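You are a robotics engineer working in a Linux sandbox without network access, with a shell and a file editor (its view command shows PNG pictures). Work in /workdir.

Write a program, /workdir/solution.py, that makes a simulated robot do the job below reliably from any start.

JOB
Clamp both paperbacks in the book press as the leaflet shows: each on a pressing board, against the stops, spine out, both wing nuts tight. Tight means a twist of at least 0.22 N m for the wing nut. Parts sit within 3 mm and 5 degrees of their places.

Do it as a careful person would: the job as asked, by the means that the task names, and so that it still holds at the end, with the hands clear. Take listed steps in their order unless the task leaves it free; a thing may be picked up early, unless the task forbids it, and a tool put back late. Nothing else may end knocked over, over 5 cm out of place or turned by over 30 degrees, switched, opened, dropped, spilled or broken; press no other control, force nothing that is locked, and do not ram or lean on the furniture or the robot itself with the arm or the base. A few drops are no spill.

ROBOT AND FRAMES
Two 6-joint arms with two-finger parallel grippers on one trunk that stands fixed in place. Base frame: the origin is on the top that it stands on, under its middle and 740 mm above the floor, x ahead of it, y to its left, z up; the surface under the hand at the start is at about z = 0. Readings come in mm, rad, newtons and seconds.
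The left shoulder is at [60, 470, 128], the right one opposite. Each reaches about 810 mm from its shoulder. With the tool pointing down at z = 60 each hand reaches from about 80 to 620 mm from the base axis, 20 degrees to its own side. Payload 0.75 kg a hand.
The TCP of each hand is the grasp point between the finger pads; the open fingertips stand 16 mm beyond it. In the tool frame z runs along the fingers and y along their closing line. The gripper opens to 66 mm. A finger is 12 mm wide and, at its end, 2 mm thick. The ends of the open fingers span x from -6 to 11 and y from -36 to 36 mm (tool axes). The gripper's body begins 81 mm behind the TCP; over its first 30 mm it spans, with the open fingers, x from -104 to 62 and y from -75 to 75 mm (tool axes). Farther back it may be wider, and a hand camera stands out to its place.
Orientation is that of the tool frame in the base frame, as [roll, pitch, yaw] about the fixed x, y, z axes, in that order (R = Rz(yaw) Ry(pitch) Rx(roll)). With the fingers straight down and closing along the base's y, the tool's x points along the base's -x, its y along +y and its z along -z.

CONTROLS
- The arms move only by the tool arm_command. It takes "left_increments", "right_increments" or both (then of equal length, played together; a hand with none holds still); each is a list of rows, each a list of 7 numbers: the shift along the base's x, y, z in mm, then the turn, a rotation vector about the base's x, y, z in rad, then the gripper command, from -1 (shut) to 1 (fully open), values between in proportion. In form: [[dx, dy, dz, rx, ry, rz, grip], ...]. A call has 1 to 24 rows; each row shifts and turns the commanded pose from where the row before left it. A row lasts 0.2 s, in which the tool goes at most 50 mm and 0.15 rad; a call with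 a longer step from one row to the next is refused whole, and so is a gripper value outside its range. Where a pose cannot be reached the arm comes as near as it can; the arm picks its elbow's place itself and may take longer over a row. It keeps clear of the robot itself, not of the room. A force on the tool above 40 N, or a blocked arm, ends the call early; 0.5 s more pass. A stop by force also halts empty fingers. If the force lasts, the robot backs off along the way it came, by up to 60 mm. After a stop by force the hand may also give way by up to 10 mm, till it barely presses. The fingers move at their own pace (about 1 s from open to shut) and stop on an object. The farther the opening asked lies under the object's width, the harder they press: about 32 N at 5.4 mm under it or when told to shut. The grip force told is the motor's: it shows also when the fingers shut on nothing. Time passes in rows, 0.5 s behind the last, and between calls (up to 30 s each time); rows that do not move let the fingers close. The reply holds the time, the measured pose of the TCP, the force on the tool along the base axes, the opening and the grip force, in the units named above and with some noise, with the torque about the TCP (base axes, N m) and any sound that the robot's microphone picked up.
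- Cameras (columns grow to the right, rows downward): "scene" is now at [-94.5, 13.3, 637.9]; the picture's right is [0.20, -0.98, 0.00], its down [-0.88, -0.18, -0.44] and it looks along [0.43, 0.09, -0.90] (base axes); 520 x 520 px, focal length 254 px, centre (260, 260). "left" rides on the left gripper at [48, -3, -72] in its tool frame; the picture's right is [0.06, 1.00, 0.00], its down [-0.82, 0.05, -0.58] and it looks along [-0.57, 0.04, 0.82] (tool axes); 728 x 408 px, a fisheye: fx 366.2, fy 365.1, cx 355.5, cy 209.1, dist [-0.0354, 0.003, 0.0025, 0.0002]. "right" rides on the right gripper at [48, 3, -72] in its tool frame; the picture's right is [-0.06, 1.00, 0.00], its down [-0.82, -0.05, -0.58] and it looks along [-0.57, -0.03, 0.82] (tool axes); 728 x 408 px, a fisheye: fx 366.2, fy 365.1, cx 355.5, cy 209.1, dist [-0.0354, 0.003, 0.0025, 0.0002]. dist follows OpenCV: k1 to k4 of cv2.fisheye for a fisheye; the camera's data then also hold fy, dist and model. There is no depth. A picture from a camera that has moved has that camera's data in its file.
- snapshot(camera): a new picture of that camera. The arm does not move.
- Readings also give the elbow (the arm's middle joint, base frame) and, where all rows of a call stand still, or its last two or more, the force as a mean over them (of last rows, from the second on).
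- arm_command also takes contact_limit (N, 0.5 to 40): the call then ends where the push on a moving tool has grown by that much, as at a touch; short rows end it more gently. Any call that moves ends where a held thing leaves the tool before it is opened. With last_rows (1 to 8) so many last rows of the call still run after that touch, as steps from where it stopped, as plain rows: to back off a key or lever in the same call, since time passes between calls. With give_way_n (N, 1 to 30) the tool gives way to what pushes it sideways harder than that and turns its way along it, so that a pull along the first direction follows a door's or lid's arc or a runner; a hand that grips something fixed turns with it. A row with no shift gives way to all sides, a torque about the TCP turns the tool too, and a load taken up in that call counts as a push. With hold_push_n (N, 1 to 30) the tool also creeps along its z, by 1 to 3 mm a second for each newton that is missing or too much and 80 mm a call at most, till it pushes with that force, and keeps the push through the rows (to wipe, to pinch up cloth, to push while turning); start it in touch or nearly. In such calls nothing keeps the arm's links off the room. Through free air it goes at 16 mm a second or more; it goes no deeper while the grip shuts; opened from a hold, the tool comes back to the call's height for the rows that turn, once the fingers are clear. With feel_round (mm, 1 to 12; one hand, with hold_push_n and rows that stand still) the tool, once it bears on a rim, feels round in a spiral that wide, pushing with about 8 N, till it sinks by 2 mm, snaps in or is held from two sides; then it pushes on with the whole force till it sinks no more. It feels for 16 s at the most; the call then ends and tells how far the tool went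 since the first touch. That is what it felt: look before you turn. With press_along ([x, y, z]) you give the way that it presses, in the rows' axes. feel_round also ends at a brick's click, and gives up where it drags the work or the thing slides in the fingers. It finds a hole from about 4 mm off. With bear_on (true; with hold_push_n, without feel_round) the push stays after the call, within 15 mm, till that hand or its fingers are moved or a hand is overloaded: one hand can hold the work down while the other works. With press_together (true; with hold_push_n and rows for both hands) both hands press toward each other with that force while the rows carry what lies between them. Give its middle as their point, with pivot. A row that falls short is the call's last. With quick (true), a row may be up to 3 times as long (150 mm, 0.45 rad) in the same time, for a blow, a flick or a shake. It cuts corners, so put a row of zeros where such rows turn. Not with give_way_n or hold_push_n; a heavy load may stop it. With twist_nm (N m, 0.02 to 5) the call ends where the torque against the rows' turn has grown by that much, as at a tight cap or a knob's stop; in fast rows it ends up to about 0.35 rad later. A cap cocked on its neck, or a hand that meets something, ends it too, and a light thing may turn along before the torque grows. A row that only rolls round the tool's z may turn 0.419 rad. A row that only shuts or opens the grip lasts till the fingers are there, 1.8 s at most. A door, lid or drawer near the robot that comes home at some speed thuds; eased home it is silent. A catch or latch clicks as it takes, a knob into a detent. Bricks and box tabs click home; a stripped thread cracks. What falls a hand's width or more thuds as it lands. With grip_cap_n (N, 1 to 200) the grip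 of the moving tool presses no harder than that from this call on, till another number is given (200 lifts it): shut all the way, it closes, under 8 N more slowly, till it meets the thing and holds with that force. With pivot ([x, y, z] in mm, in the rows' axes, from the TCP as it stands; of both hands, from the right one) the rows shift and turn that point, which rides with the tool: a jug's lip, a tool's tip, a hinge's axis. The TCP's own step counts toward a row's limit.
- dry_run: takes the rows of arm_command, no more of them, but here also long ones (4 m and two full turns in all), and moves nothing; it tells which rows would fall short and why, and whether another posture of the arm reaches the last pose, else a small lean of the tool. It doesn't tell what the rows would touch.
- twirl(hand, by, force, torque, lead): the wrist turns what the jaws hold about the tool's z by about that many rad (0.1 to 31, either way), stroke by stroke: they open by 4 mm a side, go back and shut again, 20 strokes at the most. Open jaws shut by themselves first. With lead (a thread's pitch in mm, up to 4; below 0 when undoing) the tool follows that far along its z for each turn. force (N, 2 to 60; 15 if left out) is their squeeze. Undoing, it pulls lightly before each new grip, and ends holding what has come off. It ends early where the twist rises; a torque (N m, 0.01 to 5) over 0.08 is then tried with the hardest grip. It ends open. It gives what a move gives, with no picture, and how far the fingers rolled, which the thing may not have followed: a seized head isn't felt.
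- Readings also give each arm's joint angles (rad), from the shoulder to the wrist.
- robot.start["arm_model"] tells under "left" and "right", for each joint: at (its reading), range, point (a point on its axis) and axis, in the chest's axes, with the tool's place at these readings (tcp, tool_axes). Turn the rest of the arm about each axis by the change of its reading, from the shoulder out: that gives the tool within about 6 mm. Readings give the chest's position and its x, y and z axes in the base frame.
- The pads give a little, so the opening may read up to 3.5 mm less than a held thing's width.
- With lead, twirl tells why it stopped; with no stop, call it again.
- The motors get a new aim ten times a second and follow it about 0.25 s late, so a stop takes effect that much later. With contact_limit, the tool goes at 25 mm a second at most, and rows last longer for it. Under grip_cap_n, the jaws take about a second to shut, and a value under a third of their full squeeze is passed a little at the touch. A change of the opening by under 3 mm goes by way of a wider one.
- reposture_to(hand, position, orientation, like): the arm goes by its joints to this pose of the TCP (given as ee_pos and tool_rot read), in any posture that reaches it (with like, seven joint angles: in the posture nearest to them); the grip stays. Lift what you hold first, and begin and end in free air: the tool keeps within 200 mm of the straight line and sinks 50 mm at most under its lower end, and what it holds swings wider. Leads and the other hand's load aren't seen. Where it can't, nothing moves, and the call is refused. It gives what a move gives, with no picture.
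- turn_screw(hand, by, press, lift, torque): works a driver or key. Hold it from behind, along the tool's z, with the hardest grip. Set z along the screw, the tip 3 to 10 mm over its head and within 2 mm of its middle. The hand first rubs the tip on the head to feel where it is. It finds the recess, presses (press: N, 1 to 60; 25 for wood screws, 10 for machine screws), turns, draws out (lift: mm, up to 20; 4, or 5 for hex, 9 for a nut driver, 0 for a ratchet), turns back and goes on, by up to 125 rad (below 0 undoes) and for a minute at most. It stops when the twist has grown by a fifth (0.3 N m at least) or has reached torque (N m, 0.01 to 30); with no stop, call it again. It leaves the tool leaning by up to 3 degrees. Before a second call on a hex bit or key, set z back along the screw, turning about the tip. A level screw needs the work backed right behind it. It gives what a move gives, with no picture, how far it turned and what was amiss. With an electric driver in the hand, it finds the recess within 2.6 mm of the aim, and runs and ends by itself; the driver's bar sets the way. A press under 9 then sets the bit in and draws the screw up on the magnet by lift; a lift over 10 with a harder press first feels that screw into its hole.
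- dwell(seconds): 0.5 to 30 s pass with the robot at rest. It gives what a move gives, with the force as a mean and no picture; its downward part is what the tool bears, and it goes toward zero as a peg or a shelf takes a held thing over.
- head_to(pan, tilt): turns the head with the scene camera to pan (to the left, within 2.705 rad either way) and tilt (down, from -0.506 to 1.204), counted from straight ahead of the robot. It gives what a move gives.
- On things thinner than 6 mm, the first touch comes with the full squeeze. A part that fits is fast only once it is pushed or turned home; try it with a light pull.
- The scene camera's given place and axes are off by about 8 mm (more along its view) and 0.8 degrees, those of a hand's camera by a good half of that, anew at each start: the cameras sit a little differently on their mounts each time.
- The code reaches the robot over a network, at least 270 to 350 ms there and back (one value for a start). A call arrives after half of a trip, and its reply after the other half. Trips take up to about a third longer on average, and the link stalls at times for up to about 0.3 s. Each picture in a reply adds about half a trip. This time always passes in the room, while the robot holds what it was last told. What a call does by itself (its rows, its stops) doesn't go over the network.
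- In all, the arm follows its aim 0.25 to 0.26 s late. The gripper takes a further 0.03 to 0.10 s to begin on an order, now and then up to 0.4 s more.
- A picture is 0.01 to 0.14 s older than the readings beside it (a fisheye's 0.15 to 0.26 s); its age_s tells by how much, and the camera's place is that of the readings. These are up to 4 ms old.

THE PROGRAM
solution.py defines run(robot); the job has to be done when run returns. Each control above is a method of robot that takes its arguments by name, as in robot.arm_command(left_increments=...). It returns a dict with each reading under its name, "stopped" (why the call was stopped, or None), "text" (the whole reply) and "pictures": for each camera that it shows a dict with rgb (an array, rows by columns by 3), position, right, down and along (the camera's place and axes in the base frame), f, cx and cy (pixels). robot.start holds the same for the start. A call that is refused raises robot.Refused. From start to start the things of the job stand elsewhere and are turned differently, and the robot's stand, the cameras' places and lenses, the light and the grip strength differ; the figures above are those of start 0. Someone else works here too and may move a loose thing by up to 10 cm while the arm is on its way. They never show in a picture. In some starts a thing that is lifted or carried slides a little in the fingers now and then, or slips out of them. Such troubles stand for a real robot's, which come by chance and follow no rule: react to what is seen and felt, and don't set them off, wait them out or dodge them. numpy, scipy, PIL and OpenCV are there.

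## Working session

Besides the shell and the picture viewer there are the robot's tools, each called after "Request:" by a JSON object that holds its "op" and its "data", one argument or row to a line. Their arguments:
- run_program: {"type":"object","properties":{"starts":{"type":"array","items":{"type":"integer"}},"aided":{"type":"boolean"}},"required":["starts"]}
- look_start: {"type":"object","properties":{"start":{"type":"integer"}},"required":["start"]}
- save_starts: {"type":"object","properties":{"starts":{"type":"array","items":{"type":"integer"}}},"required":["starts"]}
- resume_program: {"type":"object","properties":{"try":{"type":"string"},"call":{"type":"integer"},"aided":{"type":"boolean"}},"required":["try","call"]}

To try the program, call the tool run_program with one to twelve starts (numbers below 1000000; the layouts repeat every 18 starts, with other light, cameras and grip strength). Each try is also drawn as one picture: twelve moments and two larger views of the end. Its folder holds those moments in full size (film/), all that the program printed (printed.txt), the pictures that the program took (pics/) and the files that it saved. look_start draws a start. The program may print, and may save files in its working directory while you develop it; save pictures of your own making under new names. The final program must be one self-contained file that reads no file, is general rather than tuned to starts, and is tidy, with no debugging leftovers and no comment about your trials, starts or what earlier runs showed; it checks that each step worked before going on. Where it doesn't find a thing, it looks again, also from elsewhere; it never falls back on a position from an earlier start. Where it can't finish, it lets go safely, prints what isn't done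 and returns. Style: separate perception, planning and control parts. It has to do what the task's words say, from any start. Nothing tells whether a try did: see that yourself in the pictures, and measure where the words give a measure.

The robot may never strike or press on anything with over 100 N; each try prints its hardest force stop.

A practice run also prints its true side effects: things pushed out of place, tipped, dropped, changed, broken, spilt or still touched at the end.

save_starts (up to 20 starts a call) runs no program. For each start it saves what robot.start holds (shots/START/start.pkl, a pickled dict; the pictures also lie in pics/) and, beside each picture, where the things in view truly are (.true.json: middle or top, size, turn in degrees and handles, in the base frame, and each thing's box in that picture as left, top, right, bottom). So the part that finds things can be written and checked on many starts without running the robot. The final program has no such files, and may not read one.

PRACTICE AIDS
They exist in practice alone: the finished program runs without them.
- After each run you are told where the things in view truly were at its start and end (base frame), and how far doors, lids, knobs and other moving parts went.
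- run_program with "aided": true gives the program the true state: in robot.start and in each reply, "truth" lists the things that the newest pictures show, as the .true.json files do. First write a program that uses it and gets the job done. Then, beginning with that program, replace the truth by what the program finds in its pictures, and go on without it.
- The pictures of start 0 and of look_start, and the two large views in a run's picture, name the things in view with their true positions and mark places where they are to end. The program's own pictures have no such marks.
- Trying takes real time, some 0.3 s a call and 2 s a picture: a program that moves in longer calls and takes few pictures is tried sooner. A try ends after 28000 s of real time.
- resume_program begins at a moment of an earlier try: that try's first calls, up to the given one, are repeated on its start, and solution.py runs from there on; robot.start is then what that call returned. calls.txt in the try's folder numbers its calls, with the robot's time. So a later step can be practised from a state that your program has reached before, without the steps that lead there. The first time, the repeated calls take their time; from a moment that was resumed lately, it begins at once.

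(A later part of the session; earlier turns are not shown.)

```bash
cd /workdir; cat src/i_plan.py
```

```text
# ============================================================================
# Planning: which hand takes a thing how, and where it hands the thing over
# ============================================================================

# A thing's poses that one grasp has to serve, the first being where it rests
Stop = collections.namedtuple("Stop", "poses cost")
Leg = collections.namedtuple("Leg", "hand grasp stop final")

# Turning a nut with the fingertips: their gap, the roll before they meet the wings, and the wrist's range
STROKE_GAP, FREE_ROLL, ROLL_END = 24.0, 52 * DEG, 2.9

# A fallen book: how far it is lifted to hang free, and how far its middle stays from the table's edge
SCOOP_RISE, EDGE_MARGIN, DRAG_GAP = 90.0, 21.0, 30.0

# A board: its length from the fingers on, and the height at which it is carried, so that it may swing
BOARD_REACH, BOARD_FLIGHT = 205.0, 310.0


def stop_at(pose, cost=0.0, rise=40.0):
    return Stop(np.array([pose, shift(rise / 2 * Z) @ pose, shift(rise * Z) @ pose]), cost)


def nearer_hand(point):
    return HANDS[int(point[1] < 0)]


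def lowest(shape, pose):
    return carry(pose, shape.hull)[:, 2].min()


def swung(pose, held, angle):
    """A level board's pose when the hand that has it at this pose has gone up round its far end by an angle."""
    onward = -np.sign(inverse(held)[0, 3]) * X
    return shift(BOARD_REACH * np.sin(angle) * Z) @ pose @ shift(BOARD_REACH * (1 - np.cos(angle)) * onward)


class Planner:
    """Chooses hands, grasps and places by reach and by room."""

    LOW_THINGS, REGRASP = 36.0, 7.0
    BODY = np.array([(x, side * y, z) for x, y, z in ((62, 22, -62), (-104, 30, -81), (40, 75, -81), (-40, 75, -81)) for side in (-1, 1)])

    def __init__(self, world, router):
        self.world, self.router = world, router
        self.bare, self.awkward = lambda points: np.zeros(points.shape[:-1], bool), []

    def failures(self, places):
        """How often a thing couldn't be brought near each of these places."""
        return sum(np.linalg.norm((places - place)[..., :2], axis=-1) < 35 for place in self.awkward)

    def strain(self, hand, tools):
        """How awkward these tool poses are; infinite where the arm can't take them.

        The hand's body comes down among the low things only where the table was seen to be bare.
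        """
        layout, tools = tools.shape[:-2], tools.reshape(-1, 4, 4)
        joints, spare = self.world.joints_for(hand, tools)
        corners = tools[:, None, :3, 3] + self.BODY @ tools[:, :3, :3].transpose(0, 2, 1)
        heights = self.router.heights(corners)
        body = heights.min(1)
        allowed = self.router.allows(hand, joints, spare) & (body > 15)
        low = allowed & (body < self.LOW_THINGS)
        allowed[low] = (self.bare(corners[low] * (1, 1, 0)) | (heights[low] > self.LOW_THINGS)).all(1)
        room = self.world.drives[hand].arm.room(joints)
        cost = np.maximum(60 - spare, 0) / 10 + 5 * np.maximum(0.35 - room, 0) + np.arccos(np.clip(-tools[:, 2, 2], -1, 1))
        cost += np.maximum(np.abs(joints[:, 3]) - 1, 0) + np.maximum(70 - body, 0) / 20 + 8 * low
        return np.where(allowed, cost, np.inf).reshape(layout)

    def roomy(self, hand, tools, gap, but=(), margin=3.0):
        """Whether the hand and its forearm keep off the things at all these tool poses."""
        obstacles = self.router.obstacles(but)
        return all(self.router.room(self.router.limbs(hand, joints, gap), obstacles, -margin - 3) > margin
                   for joints in self.world.joints_for(hand, tools)[0])

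    def choose(self, options, but=(), gap=66.0, margin=3.0):
        """Of (cost, hand, tool poses) the cheapest that can be done, as (hand, tool poses)."""
        options = [(cost + self.strain(hand, np.array(tools)).max(), hand, tools) for cost, hand, tools in options]
        for cost, hand, tools in sorted(options, key=lambda option: option[0]):
            if np.isfinite(cost) and self.roomy(hand, tools, gap, but, margin):
                return hand, tools
        return None, None

    def viewpoint(self, hand, point, distance, unlike=()):
        """A tool pose from which the hand's camera looks at a point, near the present one or unlike others."""
        options, now = [], self.world.tool(hand)
        for heading, lean, farther in itertools.product(range(0, 360, 30), (0, 20, 35, -12, -24), (1.0, 1.4)):
            tool = turn(heading * DEG * Z) @ turn(lean * DEG * Y) @ pointing(0 * Z, Y, -Z)
            tool = shift(point - carry(tool @ MOUNTS[hand], farther * distance * Z)) @ tool
            turns = [separation(tool, other)[1] for other in unlike]
            cost = -3 * min(*turns, 1.6) if turns else 2 * separation(tool, now)[1]
            options.append((cost + 12 * (lean < 0) + 12 * (farther > 1), hand, [tool]))
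        _, tools = self.choose(options, margin=25.0)
        return tools and tools[0]

    def turner(self, nut):
        """The hand that can roll right round with its fingertips at a nut, and its lean as a rotation vector."""
        leans = [0 * Z] + [lean * DEG * np.array([np.cos(heading), np.sin(heading), 0])
                           for lean in range(4, 33, 4) for heading in np.arange(0, 360, 15) * DEG]
        options = []
        for hand, lean in itertools.product(HANDS, leans):
            tool = between_wings(self.world.pose(nut), lean)
            rolls = np.linspace(-ROLL_END, ROLL_END, 12) - self.world.joints_for(hand, tool)[0][5]
            options.append((60 * lean @ lean, hand, [tool @ turn(roll * Z) for roll in rolls]))
        hand, tools = self.choose(options, [nut], STROKE_GAP)
        return hand, hand and angle_between(tools[0][:3, 2], -Z) * unit(np.cross(tools[0][:3, 2], Z))

    def pusher(self, book, face, way, gap):
        """The hand that can push a book's face so far up to this pose, and its pose in the face's frame."""
        options = [(cost, hand, [face @ tool, face @ shift(-(way + 14) * Y) @ tool]) for hand in HANDS for cost, tool in pushes(book, gap)]
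        hand, tools = self.choose(options, [book], gap)
        return hand, hand and inverse(face) @ tools[0]

    def free_places(self, thing, bare, rests):
        """Stops on the bare table where a thing may be set down in one of these poses, at any turn."""
        places = np.array(list(itertools.product(range(-20, 500, 30), range(-300, 301, 30), [0])))
        stops = []
        for rest, yaw in itertools.product(rests, np.arange(0, 360, 30) * DEG):
            pose = turn(yaw * Z) @ rest
            footprint = carry(pose, thing.shape.hull) * (1, 1, 0)
            free = places[bare(places[:, None] + footprint).all(1)]
            stops += [stop_at(shift(place) @ pose, self.REGRASP + 4 * self.failures(place)) for place in free]
        return stops

    def makeshift_leg(self, thing, bare):
        """A leg that takes a small thing, held anyhow, to the bare table between the arms."""
        pose = self.world.pose(thing)
        rest = shift(*-pose[:2, 3], -lowest(thing.shape, pose)) @ pose
        places = [stop._replace(cost=np.hypot(*stop.poses[0][:2, 3] - (150, 0)) / 40) for stop in self.free_places(thing, bare, [rest])]
        leg = self.next_leg(thing, places, grasps=makeshift_grasps(thing.shape, pose), margin=12.0)
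        return leg and leg._replace(final=False)

    def laying_leg(self, board, places):
        """A leg that lays a dangling board down at one of these places where it has room, however far it has swung."""
        held, stops = self.world.values[board], []
        load, obstacles = self.router.load(self.world.holder(board)), self.router.obstacles()
        for place in places:
            poses = np.array([swung(place.poses[0], held, angle * DEG) for angle in (0, 45, 90)])
            top = poses[-1] @ inverse(held)
            if top[0, 3] > -30:
                room = self.router.room([(shape, top @ pose) for shape, pose in load], obstacles, -40.0)
                stops.append(Stop(poses, place.cost + max(25 - room, 0) + np.hypot(*poses[0, :2, 3] - (150, 0)) / 40))
        leg = self.next_leg(board, stops, margin=12.0)
        return leg and leg._replace(final=False)

    def scoop(self, book, pose):
        """A leg with no stop that takes a book at this pose by a free edge, such that it can be stood up; or None."""
        grasps = [grasp for grasp in book.scoops if min((stand @ grasp.held)[2, 2] for stand in upright(book)) < -0.6]
        moves = ((0, 0), (0, 24), (0, 45), (SCOOP_RISE, 0))
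        tools = np.array([[shift(rise * Z) @ pose @ grasp.pose @ shift(-back * Z) for rise, back in moves] for grasp in grasps])
        options = [(cost + grasp.cost / 2, hand, grasp, poses) for hand in HANDS
                   for cost, grasp, poses in zip(self.strain(hand, tools).max(1), grasps, tools) if np.isfinite(cost)]
        for margin, (_, hand, grasp, poses) in itertools.product((3.0, 0.5), sorted(options, key=lambda option: option[0])):
            fingers = carry(poses[0], hand_shape(round(grasp.opening)).hull)
            if self.router.heights(fingers).min() > margin and self.roomy(hand, poses, grasp.opening, [book], margin):
                return Leg(hand, grasp, None, False)
        return None

    def hindrance(self, book, places, bare):
        """How hard a lying book slides at these places: over low things, and much harder against those that reach up to it."""
        pose = self.world.pose(book)
        spots = list(itertools.product(np.linspace(-0.55, 0.55, 11) * BOOK_LENGTH, np.linspace(-0.55, 0.55, 8) * BOOK_WIDTH, [0]))
        points = places[..., None, :] + carry(pose, spots) - pose[:3, 3] * (1, 1, 0)
        ground = points * (1, 1, 0)
        low = (~bare(ground) & (ground[..., 0] > self.router.table_edge + 20)) | self.router.filled(ground + 4 * Z, [book])
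        return 1 + 40 * low.mean(-1) + 600 * self.router.filled(points, [book]).mean(-1) + 8 * self.failures(places)

    def slide(self, book, bare):
        """The first stretch of the least hindered way on which a lying book slides to where it can be scooped at the table's edge."""
        pose, step = self.world.pose(book), 15
        places = np.moveaxis(np.mgrid[0:690:step, -450:451:step, 0:1][..., 0], 0, -1) + (self.router.table_edge + EDGE_MARGIN) * X
        ways, hindrance = places - pose[:3, 3] * (1, 1, 0), self.hindrance(book, places, bare)
        to_go = np.full(hindrance.shape, 1e6)
        for column in range(0, len(to_go[0]), 2):
            if 140 < abs(places[0, column, 1]) < 310 and self.scoop(book, shift(ways[0, column]) @ flat(*pose[:2, 3], 10, yaw_of(pose))):
                to_go[0, column] = 2 * hindrance[0, column]
        lengths, goals = np.linalg.norm(ways, axis=2), to_go < 1e6
        for _ in range(120):
            to_go = np.minimum(to_go, hindrance + cv2.erode(to_go, np.ones((3, 3))))
        cells = (places - np.linspace(0 * ways, ways, 6) - places[0, 0])[..., :2] / step
        on_the_way = Picture.sample(hindrance, np.clip(cells, 0, np.subtract(hindrance.shape, 1))[..., ::-1]).mean(0)
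        costs = np.where((lengths < 72) & (goals | (lengths > 28)), to_go - hindrance / 2 + 0.6 * on_the_way * lengths / step, np.inf)
        return ways.reshape(-1, 3)[costs.argmin()]

    def dragger(self, book, way):
        """The hand and its pose with which the fingertips can press on a lying book and drag it this far."""
        pose, options = self.world.pose(book), []
        up = pose[:3, 2] * np.sign(pose[2, 2])
        point = pose[:3, 3] + book.shape.bounds[1, 2] * up + 12 * (X - up[0] * up)
        for hand, heading, lean in itertools.product(HANDS, np.arange(0, 360, 15) * DEG, (0, 20 * DEG)):
            tool = shift(point) @ turn(heading * Z) @ turn(lean * Y) @ pointing(0 * Z, Y, -Z) @ shift(-FINGERTIP * Z)
            uneven = DRAG_GAP / 2 * abs(tool[:3, 1] @ up) / up[2]
            tools = [shift(uneven * Z + moved) @ tool for moved in (0 * Z, way, way + 50 * Z)]
            options.append((unlikeness(tool, self.world.tool(hand)) / 100 + 5 * lean + uneven, hand, tools))
        hand, tools = self.choose(options, [book], DRAG_GAP)
        return hand, hand and tools[0]

    def next_leg(self, thing, targets, between=(), grasps=None, margin=-0.5, regrasp=False):
        """The first leg of the cheapest way that takes a thing to one of the targets, by way of other places if need be.

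        A held thing may have to be grasped anew before that.
        """
        pose, holder = self.world.pose(thing), self.world.holder(thing)
        ways = [(hand, grasp) for hand in HANDS for grasp in grasps or thing.grasps]
        if holder:
            tool = inverse(self.world.values[thing])
            alike = min(range(len(ways)), key=lambda i: unlikeness(ways[i][1].pose, tool))
            ways.append((holder, ways[alike][1]._replace(pose=tool)))
        stops = [stop_at(pose), *targets, *between]
        final = np.isin(np.arange(len(stops)), np.arange(len(targets)) + 1)
        poses, costs = np.array([stop.poses for stop in stops]), np.array([stop.cost for stop in stops])
        floors = np.array([min(lowest(thing.shape, stop.poses[0]), 12) for stop in stops])
        table = np.zeros((len(stops), len(ways)))
        for i, (hand, grasp) in enumerate(ways):
            tools = np.concatenate([poses @ grasp.pose, poses[:, :1] @ grasp.pose @ shift(-30 * Z)], axis=1)
            strain = self.strain(hand, tools).max(1)
            tips = tools[:, 0, 2, 3] + (tools[:, 0, 2, :3] @ FINGER_ENDS.T).min(1)
            as_held = bool(holder) and i == len(ways) - 1
            allowed = ((tips > floors - 2.5) | as_held) & (final | (strain < 4.5) | (np.arange(len(stops)) == 0))
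            table[:, i] = np.where(allowed, strain + grasp.cost / 2, np.inf)
        if holder:
            table[0] = [np.inf] * (len(ways) - 1) + [0]
            table[final & regrasp, -1] = np.inf
        for _ in range(400):
            chain = self.cheapest(table, costs, final)
            if chain is None:
                break
            tight = [(stop, way) for stop, way in chain
                     if not (holder and stop == 0)
                     and not self.serves(thing, stops[stop], *ways[way], margin if final[stop] else 12.0 if stop else -0.5)]
            if not tight:
                return Leg(*ways[chain[0][1]], stops[chain[1][0]], final[chain[1][0]])
            for stop, way in tight:
                table[stop, way] = np.inf
        return None

    def serves(self, thing, stop, hand, grasp, margin):
        """Whether there is room for a grasp at a stop."""
        return self.roomy(hand, stop.poses @ grasp.pose, grasp.opening, [thing], margin)

    @staticmethod
    def cheapest(table, costs, final):
        """The cheapest chain of (stop, way) pairs from stop 0 to a final stop."""
        to_go = np.where(final, costs, np.inf)
        for _ in range(2):
            held = (table + to_go[:, None]).min(0)
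            to_go = np.where(final, costs, costs + (table + held).min(1))
            to_go[0] = np.inf
        stop, chain = 0, []
        while not final[stop]:
            held = (table + to_go[:, None]).min(0)
            way = (table[stop] + held).argmin()
            if not np.isfinite(table[stop, way] + held[way]):
                return None
            chain += [(stop, way), ((table[:, way] + to_go).argmin(), way)]
            stop = chain[-1][0]
        return chain


def plate_stops(press, height):
    """A board or the platen at its height in the press, either way round, and over the studs."""
    return [Stop(np.array([press @ flat(0, 0, level, yaw) for level in (height + over, STUD_TOP, STUD_TOP + 12)]), cost)
            for yaw in (0, np.pi) for over, cost in ((6, 0.0), (12, 3 * Planner.REGRASP))]


def wiggle(size):
    """Shifts and turns that rub a plate's two holes round on the studs."""
    k = np.arange(1, 23)
    sizes = size * np.interp(k, (0, 4, 10, 19, 22), (0, 0, 1, 1, 0))
    return np.column_stack([0.8 * sizes * np.cos(1.05 * k), sizes * np.sin(1.05 * k), sizes * np.sin(0.65 * k) / 130])


def star(size, heading):
    """Shifts and turns that rub a plate to and fro, each time in another direction."""
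    k = np.arange(1, 23)
    sizes = size * np.interp(k, (0, 2, 19, 22), (0, 1, 1, 0))
    out, headings = sizes * np.sin(2 * np.pi * k / 7), heading + 0.15 * k
    return np.column_stack([out * np.cos(headings), out * np.sin(headings), sizes * np.sin(0.65 * k) / 325])


def guesses():
    """Shifts and turns at which to try a plate on the studs, the likeliest first."""
    steps = sorted(itertools.product((0, -1, 1), repeat=3), key=lambda step: np.abs(step).sum())
    return np.array([steps[0], *steps[:15]]) * (2.4, 2.4, DEG)


BOOK_SHORT, BOOK_RETREAT, END_GAP = 25.0, 34.0, 34.0


def book_tilted(book, height, tilt):
    """In the press's frame: a book that stands on its fore edge, short of the stops, with the spine raised."""
    return turn(-tilt * X, np.array([0, STOP_Y - BOOK_SHORT, height])) @ shift(-BOOK_SHORT * Y) @ book_seat(book, height)


def book_seat(book, height):
    return shift(0, STOP_Y - BOOK_WIDTH / 2, height + book.shape.bounds[1, 2])


def book_stops(press, book, height):
    """A tilted book on its board, and where the hand would have it with the spine let down and in drawing back."""
    stops = []
    for tilt in np.array([30, 37, 44, 51, 58]) * DEG:
        tilted, spine = book_tilted(book, height, tilt), -BOOK_WIDTH / 2 * Y
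        lowered = shift(carry(book_tilted(book, height, 0) - tilted, spine) - 6 * Y) @ tilted @ shift(17 * Z)
        stops.append(Stop(press @ np.array([tilted, lowered, lowered @ shift(-BOOK_RETREAT * Y)]), abs(tilt - 37 * DEG) * 6))
    return stops


def book_face(side):
    """In a book's frame, the middle of its spine (side 0) or of an end, with y pointing into the book."""
    return flat(side * BOOK_LENGTH / 2, 0, 0, side * np.pi / 2) if side else shift(0, -BOOK_WIDTH / 2, 0)


def pushes(book, gap):
    """Tool poses, in a face's frame, that meet a book with both fingertips so far apart; each with its cost."""
    options, thickness = [], np.ptp(book.shape.bounds[:, 2])
    for turned, lean, cant in itertools.product((0, 1), np.array([-30, -20, -10, 0, 10, 22, 35, 50, 60]) * DEG, (0, -7, 7)):
        tool = turn(cant / gap * Y) @ turn(lean * X) @ pointing(0 * Z, (2 * turned - 1) * X, -Z)
        bulge = (thickness / 2 + 2) * max(np.tan(FINGER_TAPERS[turned] - lean), 0)
        tool = shift((0, -bulge, -2 + abs(cant) / 4) - carry(tool, FINGER_ENDS[turned])) @ tool
        options.append((2 * abs(lean - 22 * DEG) + bulge / 4 + abs(cant) / 3 + 2.5 * turned, tool))
    return options


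def on_stud(side, level, yaw=0.0):
    return flat(side * STUD_X, 0, level, yaw)


def nut_stops(press, sides):
    """A nut on one of these studs at any turn: where its thread starts, and over the stud."""
    return [Stop(press @ np.array([on_stud(side, level, yaw) for level in (THREAD_START, STUD_TOP + 8, STUD_TOP + 24)]), 0.0)
            for side in sides for yaw in np.arange(0, 360, 15) * DEG]


def between_wings(nut, lean):
    """The tool pose with the fingertips on either side of a nut's hub, leaning by a rotation vector."""
    height = 11 + 9 * np.linalg.norm(lean)
    return shift(carry(nut, height * Z)) @ turn(lean) @ flat(0, 0, FINGERTIP, yaw_of(nut)) @ pointing(0 * Z, Y, -Z)
```

```bash
cd /workdir; cat src/f_drive.py src/h_hand.py src/b2_things.py; cat dev/dbg.py | head -150
```

```text
# ============================================================================
# Control: one arm's motion
# ============================================================================

class Link:
    """The robot with its newest readings."""

    def __init__(self, robot):
        self.robot, self.readings = robot, dict(robot.start)

    def call(self, control, **arguments):
        try:
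            reply = getattr(self.robot, control)(**arguments)
        except self.robot.Refused as refusal:
            raise Trouble(f"{control} was refused: {refusal}") from refusal
        self.readings.update(reply)
        return reply


class Drive:
    """Moves an arm's joint readings along paths, leading each joint by its friction and its load."""

    BAND = np.array([1.3, 12.5, 4.5, 0.8, 3.5, 2.8]) / 1000
    NOTCH = np.array([0.9, 1.0, 1.2, 1.8, 1.8, 1.8]) / 1000
    STIFFNESS = np.array([400, 380, 400, 150, 150, 60]) * 1000.0
    OPEN = 66.0

    def __init__(self, link, hand):
        self.link, self.hand = link, hand
        self.arm = Kinematics(link.readings["arm_model"][hand], link.readings["chest position"])
        self.aim, self.sag, self.lead = self.joints, np.zeros(6), np.zeros(6)
        self.opening, self.anchored = self.OPEN, False

    def read(self, name):
        return np.array(self.link.readings[f"{self.hand}_{name}"])

    @property
    def joints(self):
        return self.read("joint angles")[self.arm.used] * self.arm.signs

    @property
    def gap(self):
        return float(self.read("finger_gap"))

    def anchor(self):
        """Makes the commanded pose a known one again, as it isn't at first and after a stop."""
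        if not self.anchored:
            self.anchored, aim = True, self.joints + self.sag
            pose, like = self.arm.tool(aim), self.read("joint angles").tolist()
            self.link.call("reposture_to", hand=self.hand, position=pose[:3, 3].tolist(), like=like,
                           orientation=Rotation.from_matrix(pose[:3, :3]).as_euler("xyz").tolist())
            self.aim, self.lead = aim, np.zeros(6)

    def send(self, steps, **options):
        """Plays rows of shifts and turns; returns why they were stopped, if they were."""
        grip = float(np.clip(2 * self.opening / self.OPEN - 1, -1, 1))
        rows = [[*map(float, step), grip] for step in steps]
        for first in range(0, len(rows), 24):
            reply = self.link.call("arm_command", **{f"{self.hand}_increments": rows[first:first + 24]}, **options)
            if reply["stopped"]:
                self.aim, self.lead, self.anchored = self.joints, np.zeros(6), False
                return reply["stopped"]
        return None

    def open_to(self, opening):
        if opening != self.opening:
            self.opening = opening
            self.send(np.zeros((1, 6)))

    def roll(self, angle, pace=0.4, **options):
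        """Turns the last joint alone, clockwise as seen from behind the tool."""
        count, axis = int(abs(angle) / pace) + 1, self.arm.tool(self.aim)[:3, 2]
        self.aim = self.aim + angle * np.eye(6)[5]
        return self.send([np.r_[0 * Z, axis * angle / count]] * count + [np.zeros(6)] * 2, **options)

    @property
    def twist(self):
        """The torque that the last joint gives, clockwise as seen from behind the tool."""
        return float(-self.read("torque") @ self.arm.tool(self.joints)[:3, 2])

    def follow(self, path, touching=False, push=(0, 0, 0), rest=1, **options):
        """Passes through these joint readings, one to a row, while a push of the tool (N) builds up.

        In touch with something, a lag isn't taken for sag.
        """
        start = previous = self.joints
        pose, steps, plain = self.arm.tool(self.aim), [], self.aim - self.lead
        side = np.clip((plain - start - self.sag) / self.BAND, -1, 1)
        needed = np.abs(np.array(path) - start).max(0) > self.NOTCH
        lead = np.r_[push, np.cross(pose[:3, 3], push)] @ self.arm.screws(start) / self.STIFFNESS
        for joints, fresh in zip(path, np.minimum(np.arange(1, len(path) + 1) / min(len(path), 4), 1)):
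            side = np.clip(side + 2 * (joints - previous) / self.NOTCH, -1, 1)
            self.aim = np.where(needed, joints + self.sag + side * self.BAND, plain) + fresh * lead + (1 - fresh) * self.lead
            previous, before, pose = joints, pose, self.arm.tool(self.aim)
            step = np.concatenate([pose[:3, 3] - before[:3, 3], rotation_of(pose @ inverse(before))])
            parts = int(max(np.linalg.norm(step[:3]) / 49, np.linalg.norm(step[3:]) / 0.149)) + 1
            steps += [step / parts] * parts
        self.lead = lead
        stopped = self.send(steps + [np.zeros(6)] * rest, **options)
        if not touching and not stopped:
            lag = self.aim - self.joints
            slid = np.abs(self.joints - start) > 3 * self.NOTCH
            self.sag = np.where(slid, lag - side * self.BAND, np.clip(self.sag, lag - self.BAND, lag + self.BAND))
        return stopped


class Hand:
    """Moves a tool to true poses."""

    def __init__(self, name, world, router):
        self.name, self.world, self.router, self.drive = name, world, router, world.drives[name]

    @property
    def pose(self):
        return self.world.tool(self.name)

    @property
    def home(self):
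        shoulder = self.drive.arm.shoulder
        return pointing((shoulder[0] + 210, 1.06 * shoulder[1], 300), Y, -Z)

    def paced(self, leg, pace):
        """A leg as rows of at most so many mm, that begin and end softly."""
        tools = [self.drive.arm.tool(joints) for joints in leg]
        gaps = np.array([separation(a, b) for a, b in zip(tools, tools[1:])])
        efforts = np.maximum.reduce([gaps[:, 0], 280 * gaps[:, 1], 260 * np.abs(np.diff(leg, axis=0)).max(1)])
        along = np.append(0, np.cumsum(efforts + 1e-9))
        count = int(np.ceil(along[-1] / pace)) + 2 * (along[-1] > 12)
        speeds = np.minimum(np.minimum(np.arange(count), np.arange(count)[::-1]) + 1, 3)
        marks = along[-1] * np.cumsum(speeds) / speeds.sum()
        return list(np.column_stack([np.interp(marks, along, column) for column in np.transpose(leg)]))

    def holding_at(self, pose):
        """The tool pose that brings the held thing to this pose."""
        return pose @ inverse(self.world.values[self.world.held(self.name)])

    def go(self, path, **options):
        """Follows joint readings; goes on after an alarm about a lost load if the fingers still have it."""
        gap, load = self.drive.gap, self.world.held(self.name)
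        stopped = self.drive.follow(path, **options)
        if stopped and "left the tool" in stopped and abs(self.drive.gap - gap) < 2:
            nearest = np.abs(np.array(path) - self.drive.joints).max(1).argmin()
            stopped = self.drive.follow(path[nearest:], **options)
        if load and (stopped or options.get("touching")):
            self.world.doubt(load, spread((0.8, 0.2, 0.8), (0.4, 2, 0.4), inverse(self.world.values[load])))
        require(not stopped, f"the {self.name} hand was {stopped}")

    def travel(self, goal):
        """Goes to a pose in free air, or as near as the arm reaches, round what is in the way."""
        self.drive.anchor()
        goal = self.router.drawn_in(self.name, goal)
        legs = self.router.route(self.name, goal, 15 * DEG) or self.router.route(self.name, goal)
        require(legs, f"the {self.name} hand has no free way")
        self.go([row for leg in legs for row in self.paced(leg, 24.0 if self.world.held(self.name) else 34.0)], rest=2)

    def park(self):
        if separation(self.pose, self.home)[0] > 40:
            self.travel(self.home)

    def glide(self, *goals, pace=12.0, **options):
        """Goes along straight lines."""
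        poses = [self.pose, *goals]
        path = np.vstack([self.router.line(self.name, a, b) for a, b in zip(poses, poses[1:])])
        require(np.abs(np.diff(path, axis=0)).max() < 0.3, f"the {self.name} arm can't follow the line")
        self.go(self.paced(path, pace), **options)

    def trace(self, poses, **options):
        """Passes through tool poses, one to a row, in touch with something."""
        self.go(self.world.joints_for(self.name, poses)[0], touching=True, **options)

    def settle(self, goal, within=0.8, tries=4, lever=100.0):
        """Goes to a pose and corrects till it is off by no more than this sideways."""
        for _ in range(tries):
            off = goal[:3, 3] - self.pose[:3, 3]
            if max(np.hypot(*off[:2]), abs(off[2]) / 1.5, lever * separation(goal, self.pose)[1]) < within:
                break
            self.glide(goal, pace=8.0)

    def withdraw(self, distance):
        self.glide(self.router.drawn_in(self.name, self.pose @ shift(-distance * Z)))

    def lift(self, height, **options):
        self.glide(self.router.drawn_in(self.name, shift(height * Z) @ self.pose), **options)


# A grasp without a width holds a thing only somehow; if it turns the thing in the fingers, it ends as held
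Grasp = collections.namedtuple("Grasp", "pose width opening cost held", defaults=[None])
STANDING = turn(-np.pi / 2 * X)


class Thing:
    """Something on the table, with the ways to grasp it.

    Its rests are the poses that it is looked for in, its tumbles those that it may fall into,
    and its stands those that it may be set down in. A book also has a cover, and scoops for when it has fallen.
    A board dangles if it has swung down in the fingers, nobody knows how far.
    """

    def __init__(self, name, shape, rests=(), grasps=(), tumbles=(), spins=False):
        self.name, self.shape, self.grasps, self.spins = name, shape, grasps, spins
        self.rests, self.tumbles, self.stands = list(rests), list(tumbles), list(rests[:2])
        self.cover, self.scoops, self.dangles = None, [], False

    def shun(self, failed):
        """Makes a grasp that failed, and those like it, dearer."""
        self.grasps, self.scoops = ([grasp._replace(cost=grasp.cost + 6 * (unlikeness(grasp.pose, failed.pose) < 22)) for grasp in grasps]
                                    for grasps in (self.grasps, self.scoops))


def grasps_at(point, closing, along, leans, depth, width, spare, cost=0.0, sides=(1, -1)):
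    """Grasps that meet a point at a depth behind the fingertips and lean about the closing line."""
    return [Grasp(pointing(point, side * closing, along) @ turn(lean * DEG * Y) @ shift(-2.3 * (depth < 10.5), 0, depth - FINGERTIP),
                  width, min(width + spare, 66), cost + abs(lean) / 20)
            for side in sides for lean in leans]


def makeshift_grasps(shape, pose):
    """Level grasps from all sides of a small thing at this pose. They hold it somehow, so they have no width."""
    grasps = []
    for heading in np.arange(0, 180, 15) * DEG:
        frame = inverse(pose) @ turn(heading * Z)
        points = carry(inverse(frame), shape.edges[:, :3])
        low, high = points.min(0), points.max(0)
        middle = carry(frame, (points[:, 0].mean(), (low[1] + high[1]) / 2, low[2] + 8))
        grasps += grasps_at(middle, frame[:3, 1], -frame[:3, 2], (-42, -28, 0, 28, 42), 3.5, 0, high[1] - low[1] + 10)
    return grasps


def toppled(shape, tilt, roll):
    """The pose of a shape on the table that is rolled about its own z and then tilted, both in degrees."""
    pose = turn(tilt * DEG * X) @ turn(roll * DEG * Z)
    return shift(-carry(pose, shape.edges[:, :3])[:, 2].min() * Z) @ pose


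def make_board():
    grasps = [grasp for end, (depth, cost) in itertools.product((-1, 1), ((10, 0.0), (5.9, 4.0)))
              for grasp in grasps_at((end * 91, 0, 4.5), -end * Y, -Z, [0], depth, 40, 16, cost, sides=[1])]
    return Thing("pressing board", eared_shape("board", BOARD_THICK), [shift(0, 0, 0)], grasps)


def make_platen():
    return Thing("platen", platen_shape(), [shift(0, 0, 0)], grasps_at((0, 0, 36), Y, -Z, range(-30, 31, 10), 16, 20, 30))


def scoops(thickness):
    """Grasps all round a book, also canted against its covers so that the lower finger gets under a low edge."""
    grasps = []
    for quarter, place, cant in itertools.product(range(4), (-0.72, 0, 0.72), np.array([-35, -20, 0, 20, 35]) * DEG):
        length, width = (BOOK_WIDTH, BOOK_LENGTH) if quarter % 2 else (BOOK_LENGTH, BOOK_WIDTH)
        edge = turn(quarter * np.pi / 2 * Z) @ shift(place * length / 2, -width / 2, 0)
        depth, side = 20 - 10 * abs(cant), np.copysign(0.5, cant)
        span = thickness / np.cos(cant) + depth * abs(np.tan(cant))
        canted = edge @ shift(-side * thickness * Z) @ turn(-cant * X) @ shift(side * span * Z)
        cost = (0, 5, 8, 5)[quarter] + 3 * abs(place) + 4 * abs(cant)
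        grasps += [Grasp(canted @ grasp.pose, 0, span + 10, grasp.cost, edge @ grasp.pose)
                   for grasp in grasps_at(0 * Z, Z, Y, range(-44, 45, 22), depth, 0, 0, cost)]
    return grasps


def make_book(colour):
    shape = book_shape(colour)
    grasps = grasps_at((0, -BOOK_WIDTH / 2, 0), Z, Y, range(-45, 46, 15), 23, BOOK_THICK[colour], 26)
    angles = [(0, 0), (58, 0), (58, 90), *itertools.product((18, 38), (-45, 0, 45, 90)), *itertools.product((68, 90), (-15, 0, 15, 90))]
    book = Thing(f"{colour} paperback", shape, [shift(0, 0, BOOK_WIDTH / 2) @ STANDING], grasps, [toppled(shape, *pair) for pair in angles])
    book.cover, book.scoops = cover_shape(colour), scoops(BOOK_THICK[colour])
    return book


def upright(book):
    """A book's poses on its fore edge and on either end."""
    return book.rests + [shift(0, 0, BOOK_LENGTH / 2) @ turn(end * np.pi / 2 * Y) for end in (-1, 1)]


def make_nut():
    """It is held by the tips of its wings or by its hub; in a tight spot with less opening, or by one wing."""
    grasps = grasps_at((0, 0, 18), X, -Z, [0], 11, NUT_SPAN, 17)
    grasps += grasps_at((0, 0, 18), X, -Z, (-42, -30, -15, 15, 30, 42), 9, NUT_SPAN, 17, 1.0)
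    grasps += grasps_at((0, 0, 18), X, -Z, (-117, -90, -80, 80, 90, 117), 2.5, NUT_SPAN, 14, 3.0)
    grasps += grasps_at((0, 0, 8), Y, -Z, (-42, -30, -15, 0, 15, 30, 42), 4, 16, 18, 2.0)
    grasps += grasps_at((0, 0, 18), X, -Z, (-155, -140, 140, 155), 2.5, NUT_SPAN, 14, 3.0)
    grasps += [grasp._replace(opening=grasp.width + 7, cost=grasp.cost + 5) for grasp in grasps]
    for side in (-1, 1):
        grasps += grasps_at((side * 16, 0, 18), Y, -Z, (-25, 0, 25), 5, 4, 11, 16.0)
        grasps += grasps_at((0, 0, 18), carry(turn(side * 13 * DEG * Z), X), -Z, (-110, -90, -75, 75, 90, 110), 2.5, NUT_SPAN, 13, 4.0)
    shape = nut_shape()
    rests = [shift(0, 0, 0)] + [toppled(shape, *angles) for angles in ((117, 0), (90, -16), (90, 16))]
    tumbles = [toppled(shape, tilt, roll) for tilt in range(25, 180, 30) for roll in range(-60, 91, 30)]
    return Thing("wing nut", shape, rests, grasps, tumbles, spins=True)


import time,pickle
np.set_printoptions(suppress=True,precision=1,linewidth=190)
_log=open('log.txt','w');_t0=time.time();_S={}
def log(*a):
    print('[%3d]'%_S.get('n',0),*a,file=_log);_log.flush()
def tw(T): return to_twist(T)*[1,1,1,1/DEG,1/DEG,1/DEG]
_call=Link.call
def _c(self,control,**k):
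    r=_call(self,control,**k);_S['n']=_S.get('n',0)+1;_S['link']=self
    if r.get('stopped'): log('STOPPED',control,r['stopped'])
    for w in('thud','click','crack','sound'):
        if w in r.get('text',''): log('SOUND',[l for l in r['text'].split('\n') if w in l]);break
    if r.get('truth'): _S.setdefault('truth',{}).update({n:[t for t in r['truth'] if t['name']==n] for n in{t['name'] for t in r['truth']}})
    return r
Link.call=_c
def truth(name):
    return [(t['centre'],t['yaw'],t['tilt']) for t in _S.get('truth',{}).get(name,[])]
_pic=Eyes.picture
def _p(self,name,**k):
    p=_pic(self,name,**k);p.n=_S['n'];p.k=_S['k']=_S.get('k',0)+1;p.over=p.data['rgb'][:,:,::-1].copy();return p
Eyes.picture=_p
def _draw(p,shape,T,col,screens=()):
    s=Sighting(p,shape,T,screens)
    for x in s.pixels[s.clear]: cv2.circle(p.over,tuple((x*8).round().astype(int)),6,col,-1,cv2.LINE_AA,3)
    cv2.imwrite('ov_%04d_%s.jpg'%(p.n,p.name),p.over[::-1,::-1] if p.name!='scene' else p.over,[1,88])
_match=match
def match(picture,shape,expected,cov,screens=()):
    f=_match(picture,shape,expected,cov,screens)
    if _S.get('record'):
        with open('matches.pkl','ab') as o: pickle.dump(dict(n=picture.n,k=picture.k,name=picture.name,clear=np.packbits(picture.clear>0),white=_S['job'].eyes.white[picture.name],what=_S.get('what'),colour=shape.colour,expected=expected,cov=cov,screens=[(a.boxes,b) for a,b in screens],pose=f.pose,share=f.share,count=f.count,contrast=f.contrast),o)
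    _S.setdefault('fits',[]).append(f);return f
_see=Eyes.see
def _s(self,p,thing,**k):
    _S['what']=thing.name;w=self.world;rel=w.relation(p.name,p,thing);P0=w.pose(thing);_S['fits']=[];sc=self.screens(p,[thing]);cov=w.covariance.copy()
    f=_see(self,p,thing,**k);g=f or _S['fits'][0]
    c2=w.covariance;w.covariance=cov;chi=w.weigh(g,rel)[2];w.covariance=c2
    _draw(p,thing.shape,g.pose,(0,0,255) if f else (255,0,255),sc)
    _S['what']=None;P=w.pose(thing);mid=shift(thing.shape.bounds.mean(0))
    log(' see',p.name,thing.name,'OK' if f else 'FAIL',' '.join('(%d %.2f %.2f)'%(x.count,x.share,x.contrast) for x in _S['fits']),'chi %.0f'%chi,'d',tw(inverse(rel[0]@mid)@g.pose@mid),'at',(P@mid)[:3,3],'yaw %.1f'%(yaw_of(P)/DEG),'up',P[:3,2]/DEG,('held %s'%tw(_S['job'].grasps[w.holder(thing)].pose@w.values[thing]) if w.holder(thing) else ''))
    return f
Eyes.see=_s
def state(h,goal=None,tag=''):
    d=h.drive;P=h.pose
    log(tag,h.name,'at',P[:3,3],('err %s %s'%(P[:3,3]-goal[:3,3],rotation_of(P@inverse(goal))/DEG) if goal is not None else ''),'F',d.read('contact_force'),'T',np.array2string(d.read('torque'),precision=2),'gap',d.gap,d.read('grasp_force'))
def calib(w):
    for h in HANDS: log(h,'off',w.values[h,'offsets']/DEG,'sd',np.sqrt(np.diag(w.covariance)[w.slots[h,'offsets']])/DEG,'mount',tw(inverse(MOUNTS[h])@w.values[h,'mount']),'slack',tw(w.values[h,'slack']))
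    log('scene',tw(w.values['scene']))

_leg=Planner.next_leg
def _l(self,thing,targets,between=(),**k):
    t=time.process_time();r=_leg(self,thing,targets,between,**k)
    log('PLAN',thing.name,'places',len(between),'%.1fs'%(time.process_time()-t),r and (r.hand,'grasp',[i for i,g in enumerate(thing.grasps) if g is r.grasp],'final' if r.final else 'via',tw(r.stop.poses[0])))
    return r
Planner.next_leg=_l
_wrap0=Planner.scoop
def _sc(self,book,pose):
    r=_wrap0(self,book,pose);log('SCOOP',pose[:3,3],r and (r.hand,tw(r.grasp.pose),'cost %.1f'%r.grasp.cost));return r
Planner.scoop=_sc
def everything(j): return [j.press,j.leaflet]+j.boards+j.books+[j.platen]+j.nuts+[j.rack,j.clutter]
def save(j,tag):
    E=everything(j);k=lambda x:E.index(x) if isinstance(x,Thing) else x;w=j.world
    d=dict(values={k(a):v for a,v in w.values.items()},slots={k(a):v for a,v in w.slots.items()},cov=w.covariance,carrier={k(a):k(b) for a,b in w.carrier.items()},last=w.last,
      drives={h:(x.aim,x.sag,x.opening,x.lead) for h,x in w.drives.items()},readings={a:v for a,v in j.link.readings.items() if a!='truth'},white=j.eyes.white,doubtful={k(a):v for a,v in j.eyes.doubtful.items()},grasps={h:tuple(g) for h,g in j.grasps.items()},clutter=j.clutter.shape.boxes,n=_S['n'],extra=_S.get('extra'))
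    pickle.dump(d,open('%s.pkl'%tag,'wb'));log('SAVED',tag,'call',_S['n'])
def load(robot,path):
    d=pickle.load(open(path,'rb'))
    class R:
        start={**d['readings'],**{k:v for k,v in robot.start.items() if k!='pictures'},'pictures':pickle.load(open('/workdir/shots/0/start.pkl','rb'))['pictures']}
        def __getattr__(s,n): return getattr(robot,n)
    j=Job(R());E=everything(j);k=lambda x:E[x] if isinstance(x,int) else x;w=j.world
    w.values={k(a):v for a,v in d['values'].items()};w.slots={k(a):v for a,v in d['slots'].items()};w.covariance=d['cov'];w.carrier={k(a):k(b) for a,b in d['carrier'].items()};w.last=d['last']
    for h,x in w.drives.items():
        x.aim,x.sag,x.opening,x.lead=d['drives'][h];log(h,'joint diff',(x.joints-np.array(d['readings'][h+'_joint angles'])[x.arm.used]*x.arm.signs)*1000)
    j.clutter.shape.boxes=d.get('clutter',j.clutter.shape.boxes);j.eyes.white=d['white'];j.eyes.doubtful={k(a):v for a,v in d['doubtful'].items()} if 'doubtful' in d else {k(a):v<32 for a,v in d['pixels'].items()};j.grasps={h:Grasp(*g) for h,g in d['grasps'].items()};_S['n']=d['n'];_S['job']=j;_S['extra']=d.get('extra')
    return j

_follow=Drive.follow
def _fo(self,path,touching=False,**k):
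    q0=self.joints;r=_follow(self,path,touching,**k)
    if _S.get('record'):
        with open('drive.pkl','ab') as o: pickle.dump(dict(n=_S['n'],hand=self.hand,q0=q0,goal=np.array(path[-1]),before=np.array(path[max(-2,-len(path))]),q=self.joints,aim=self.aim,sag=self.sag,touching=touching,F=self.read('contact_force'),T=self.read('torque'),tool=self.arm.tool(self.joints),screws=self.arm.screws(self.joints),held=getattr(_S['job'].world.held(self.hand),'name',None)),o)
    return r
Drive.follow=_fo

import traceback
import builtins;_print=builtins.print
def print(*a,**k):
    _print(*a,**k)
    if 'file' not in k: log('PRINT',*a)
def _wrap(cls,name,before=None,after=None):
    f=getattr(cls,name)
    @functools.wraps(f)
    def g(self,*a,**k):
        if before: before(self,*a,**k)
        r=f(self,*a,**k)
        if after: after(self,r,*a,**k)
        return r
    setattr(cls,name,g)
def _ch(j,r,hand,*a,**k):
    t=j.world.held(hand.name);state(hand,None,'hold')
    if np.hypot(*j.in_press(t)[:2,3])<160: log('   in press',t.name,tw(j.in_press(t)),'holes %s'%j.holes(t)[:,2] if t in j.boards+[j.platen] else '')
_wrap(Job,'check_hold',after=_ch)
_wrap(Job,'inspect',after=lambda j,r,h,t:log('INSPECT',t.name,r,tw(j.in_press(t))))
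_wrap(Job,'push_book',before=lambda j,b,h,s,e:log('PUSH',s,'%.1f'%e,j.misfit(b,h)/(1,1,DEG)),after=lambda j,r,b,h,s,e:log('PUSHED',s,r,j.misfit(b,h)/(1,1,DEG)))
_wrap(Job,'seat_book',after=lambda j,r,b,h:log('SEATED',j.misfit(b,h)/(1,1,DEG)))
_wrap(Job,'drag',after=lambda j,r,b,w:log('DRAG',w,j.middle_of(b),'edge',j.router.table_edge))
_wrap(Planner,'slide',after=lambda j,r,*a:log('SLIDE',r))
_wrap(Job,'get_clear',before=lambda j,h:state(h,None,'CLEAR'))
_wrap(Job,'calibrate',after=lambda j,r:calib(j.world))
_wrap(Job,'scan',after=lambda j,r,*a:log('SCAN',[(t.name[:5],list(map(round,j.middle_of(t))),round(yaw_of(j.world.pose(t))/DEG)) for t in j.world.things if t not in j.world.carrier and t is not j.clutter]))
_wrap(Planner,'turner',after=lambda p,r,n:_S.__setitem__('turner',r))
def _rn(j,h,n):
    _S['rolls']=[];_S['j6']=h.drive.joints[5];_S['off']=(inverse(j.world.pose(n))@h.pose@shift(16*Z))[:3,3]
_wrap(Job,'reach_nut',after=_rn)
_wrap(Drive,'roll',after=lambda d,r,a,*x,**k:_S.setdefault('rolls',[]).append('%.0f:%.2f'%((d.joints[5]-_S.get('j6',0))/DEG,d.twist)))
_wrap(Job,'turn_nut',after=lambda j,r,n,limit=None:log('TURN',j.nuts.index(n),_S['turner'][0],'lean %.0f'%(np.linalg.norm(_S['turner'][1])/DEG),'limit',limit,r,'level %.1f'%j.nut_level(n),'off',_S['off'],' '.join(_S['rolls'])))
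def _at(j,step):
    _S['job']=j;_S['step']=_S.get('step',-1)+1;log('STEP',_S['step'],getattr(step,'func',step).__name__,'t',j.link.readings['time_s'],'cpu %.0f'%time.process_time())
    if _S['step']: save(j,'step%d'%_S['step'])
_wrap(Job,'attempt',before=_at)
_att=Job.attempt
def _a2(j,step):
    try: return _att(j,step)
    except Exception: log('CRASH',traceback.format_exc()[-900:]);raise
Job.attempt=_a2
_wrap(Router,'route',after=lambda s,r,h,g,d=0:(r is None) and log('NOROUTE',h,'%.2f'%d,g[:3,3]))
_run=run
def run(robot):
    _S['step']=-1;_S['n']=0;_S['record']=type(robot).__name__!='Mock'
    try: _run(robot)
    except Exception: print(traceback.format_exc()[-700:])
def resume(robot,path,step):
    j=load(robot,path);steps=j.steps()[step:];_S['step']=step-1
    try:
        while steps and j.attempt(steps[0][1]): steps.pop(0)
        j.leave();print('left',len(steps))
    except Exception: print(traceback.format_exc()[-700:])
_wrap(Job,'examine',after=lambda j,r,th,pt,*a:log('EXAMINE',pt,[(t.name[:5],list(map(round,j.middle_of(t))),round(yaw_of(j.world.pose(t))/DEG),'%.2f %.2f'%tuple(j.world.pose(t)[2,[0,2]])) for t in j.kind_of(th) if t in j.world.values]))
```

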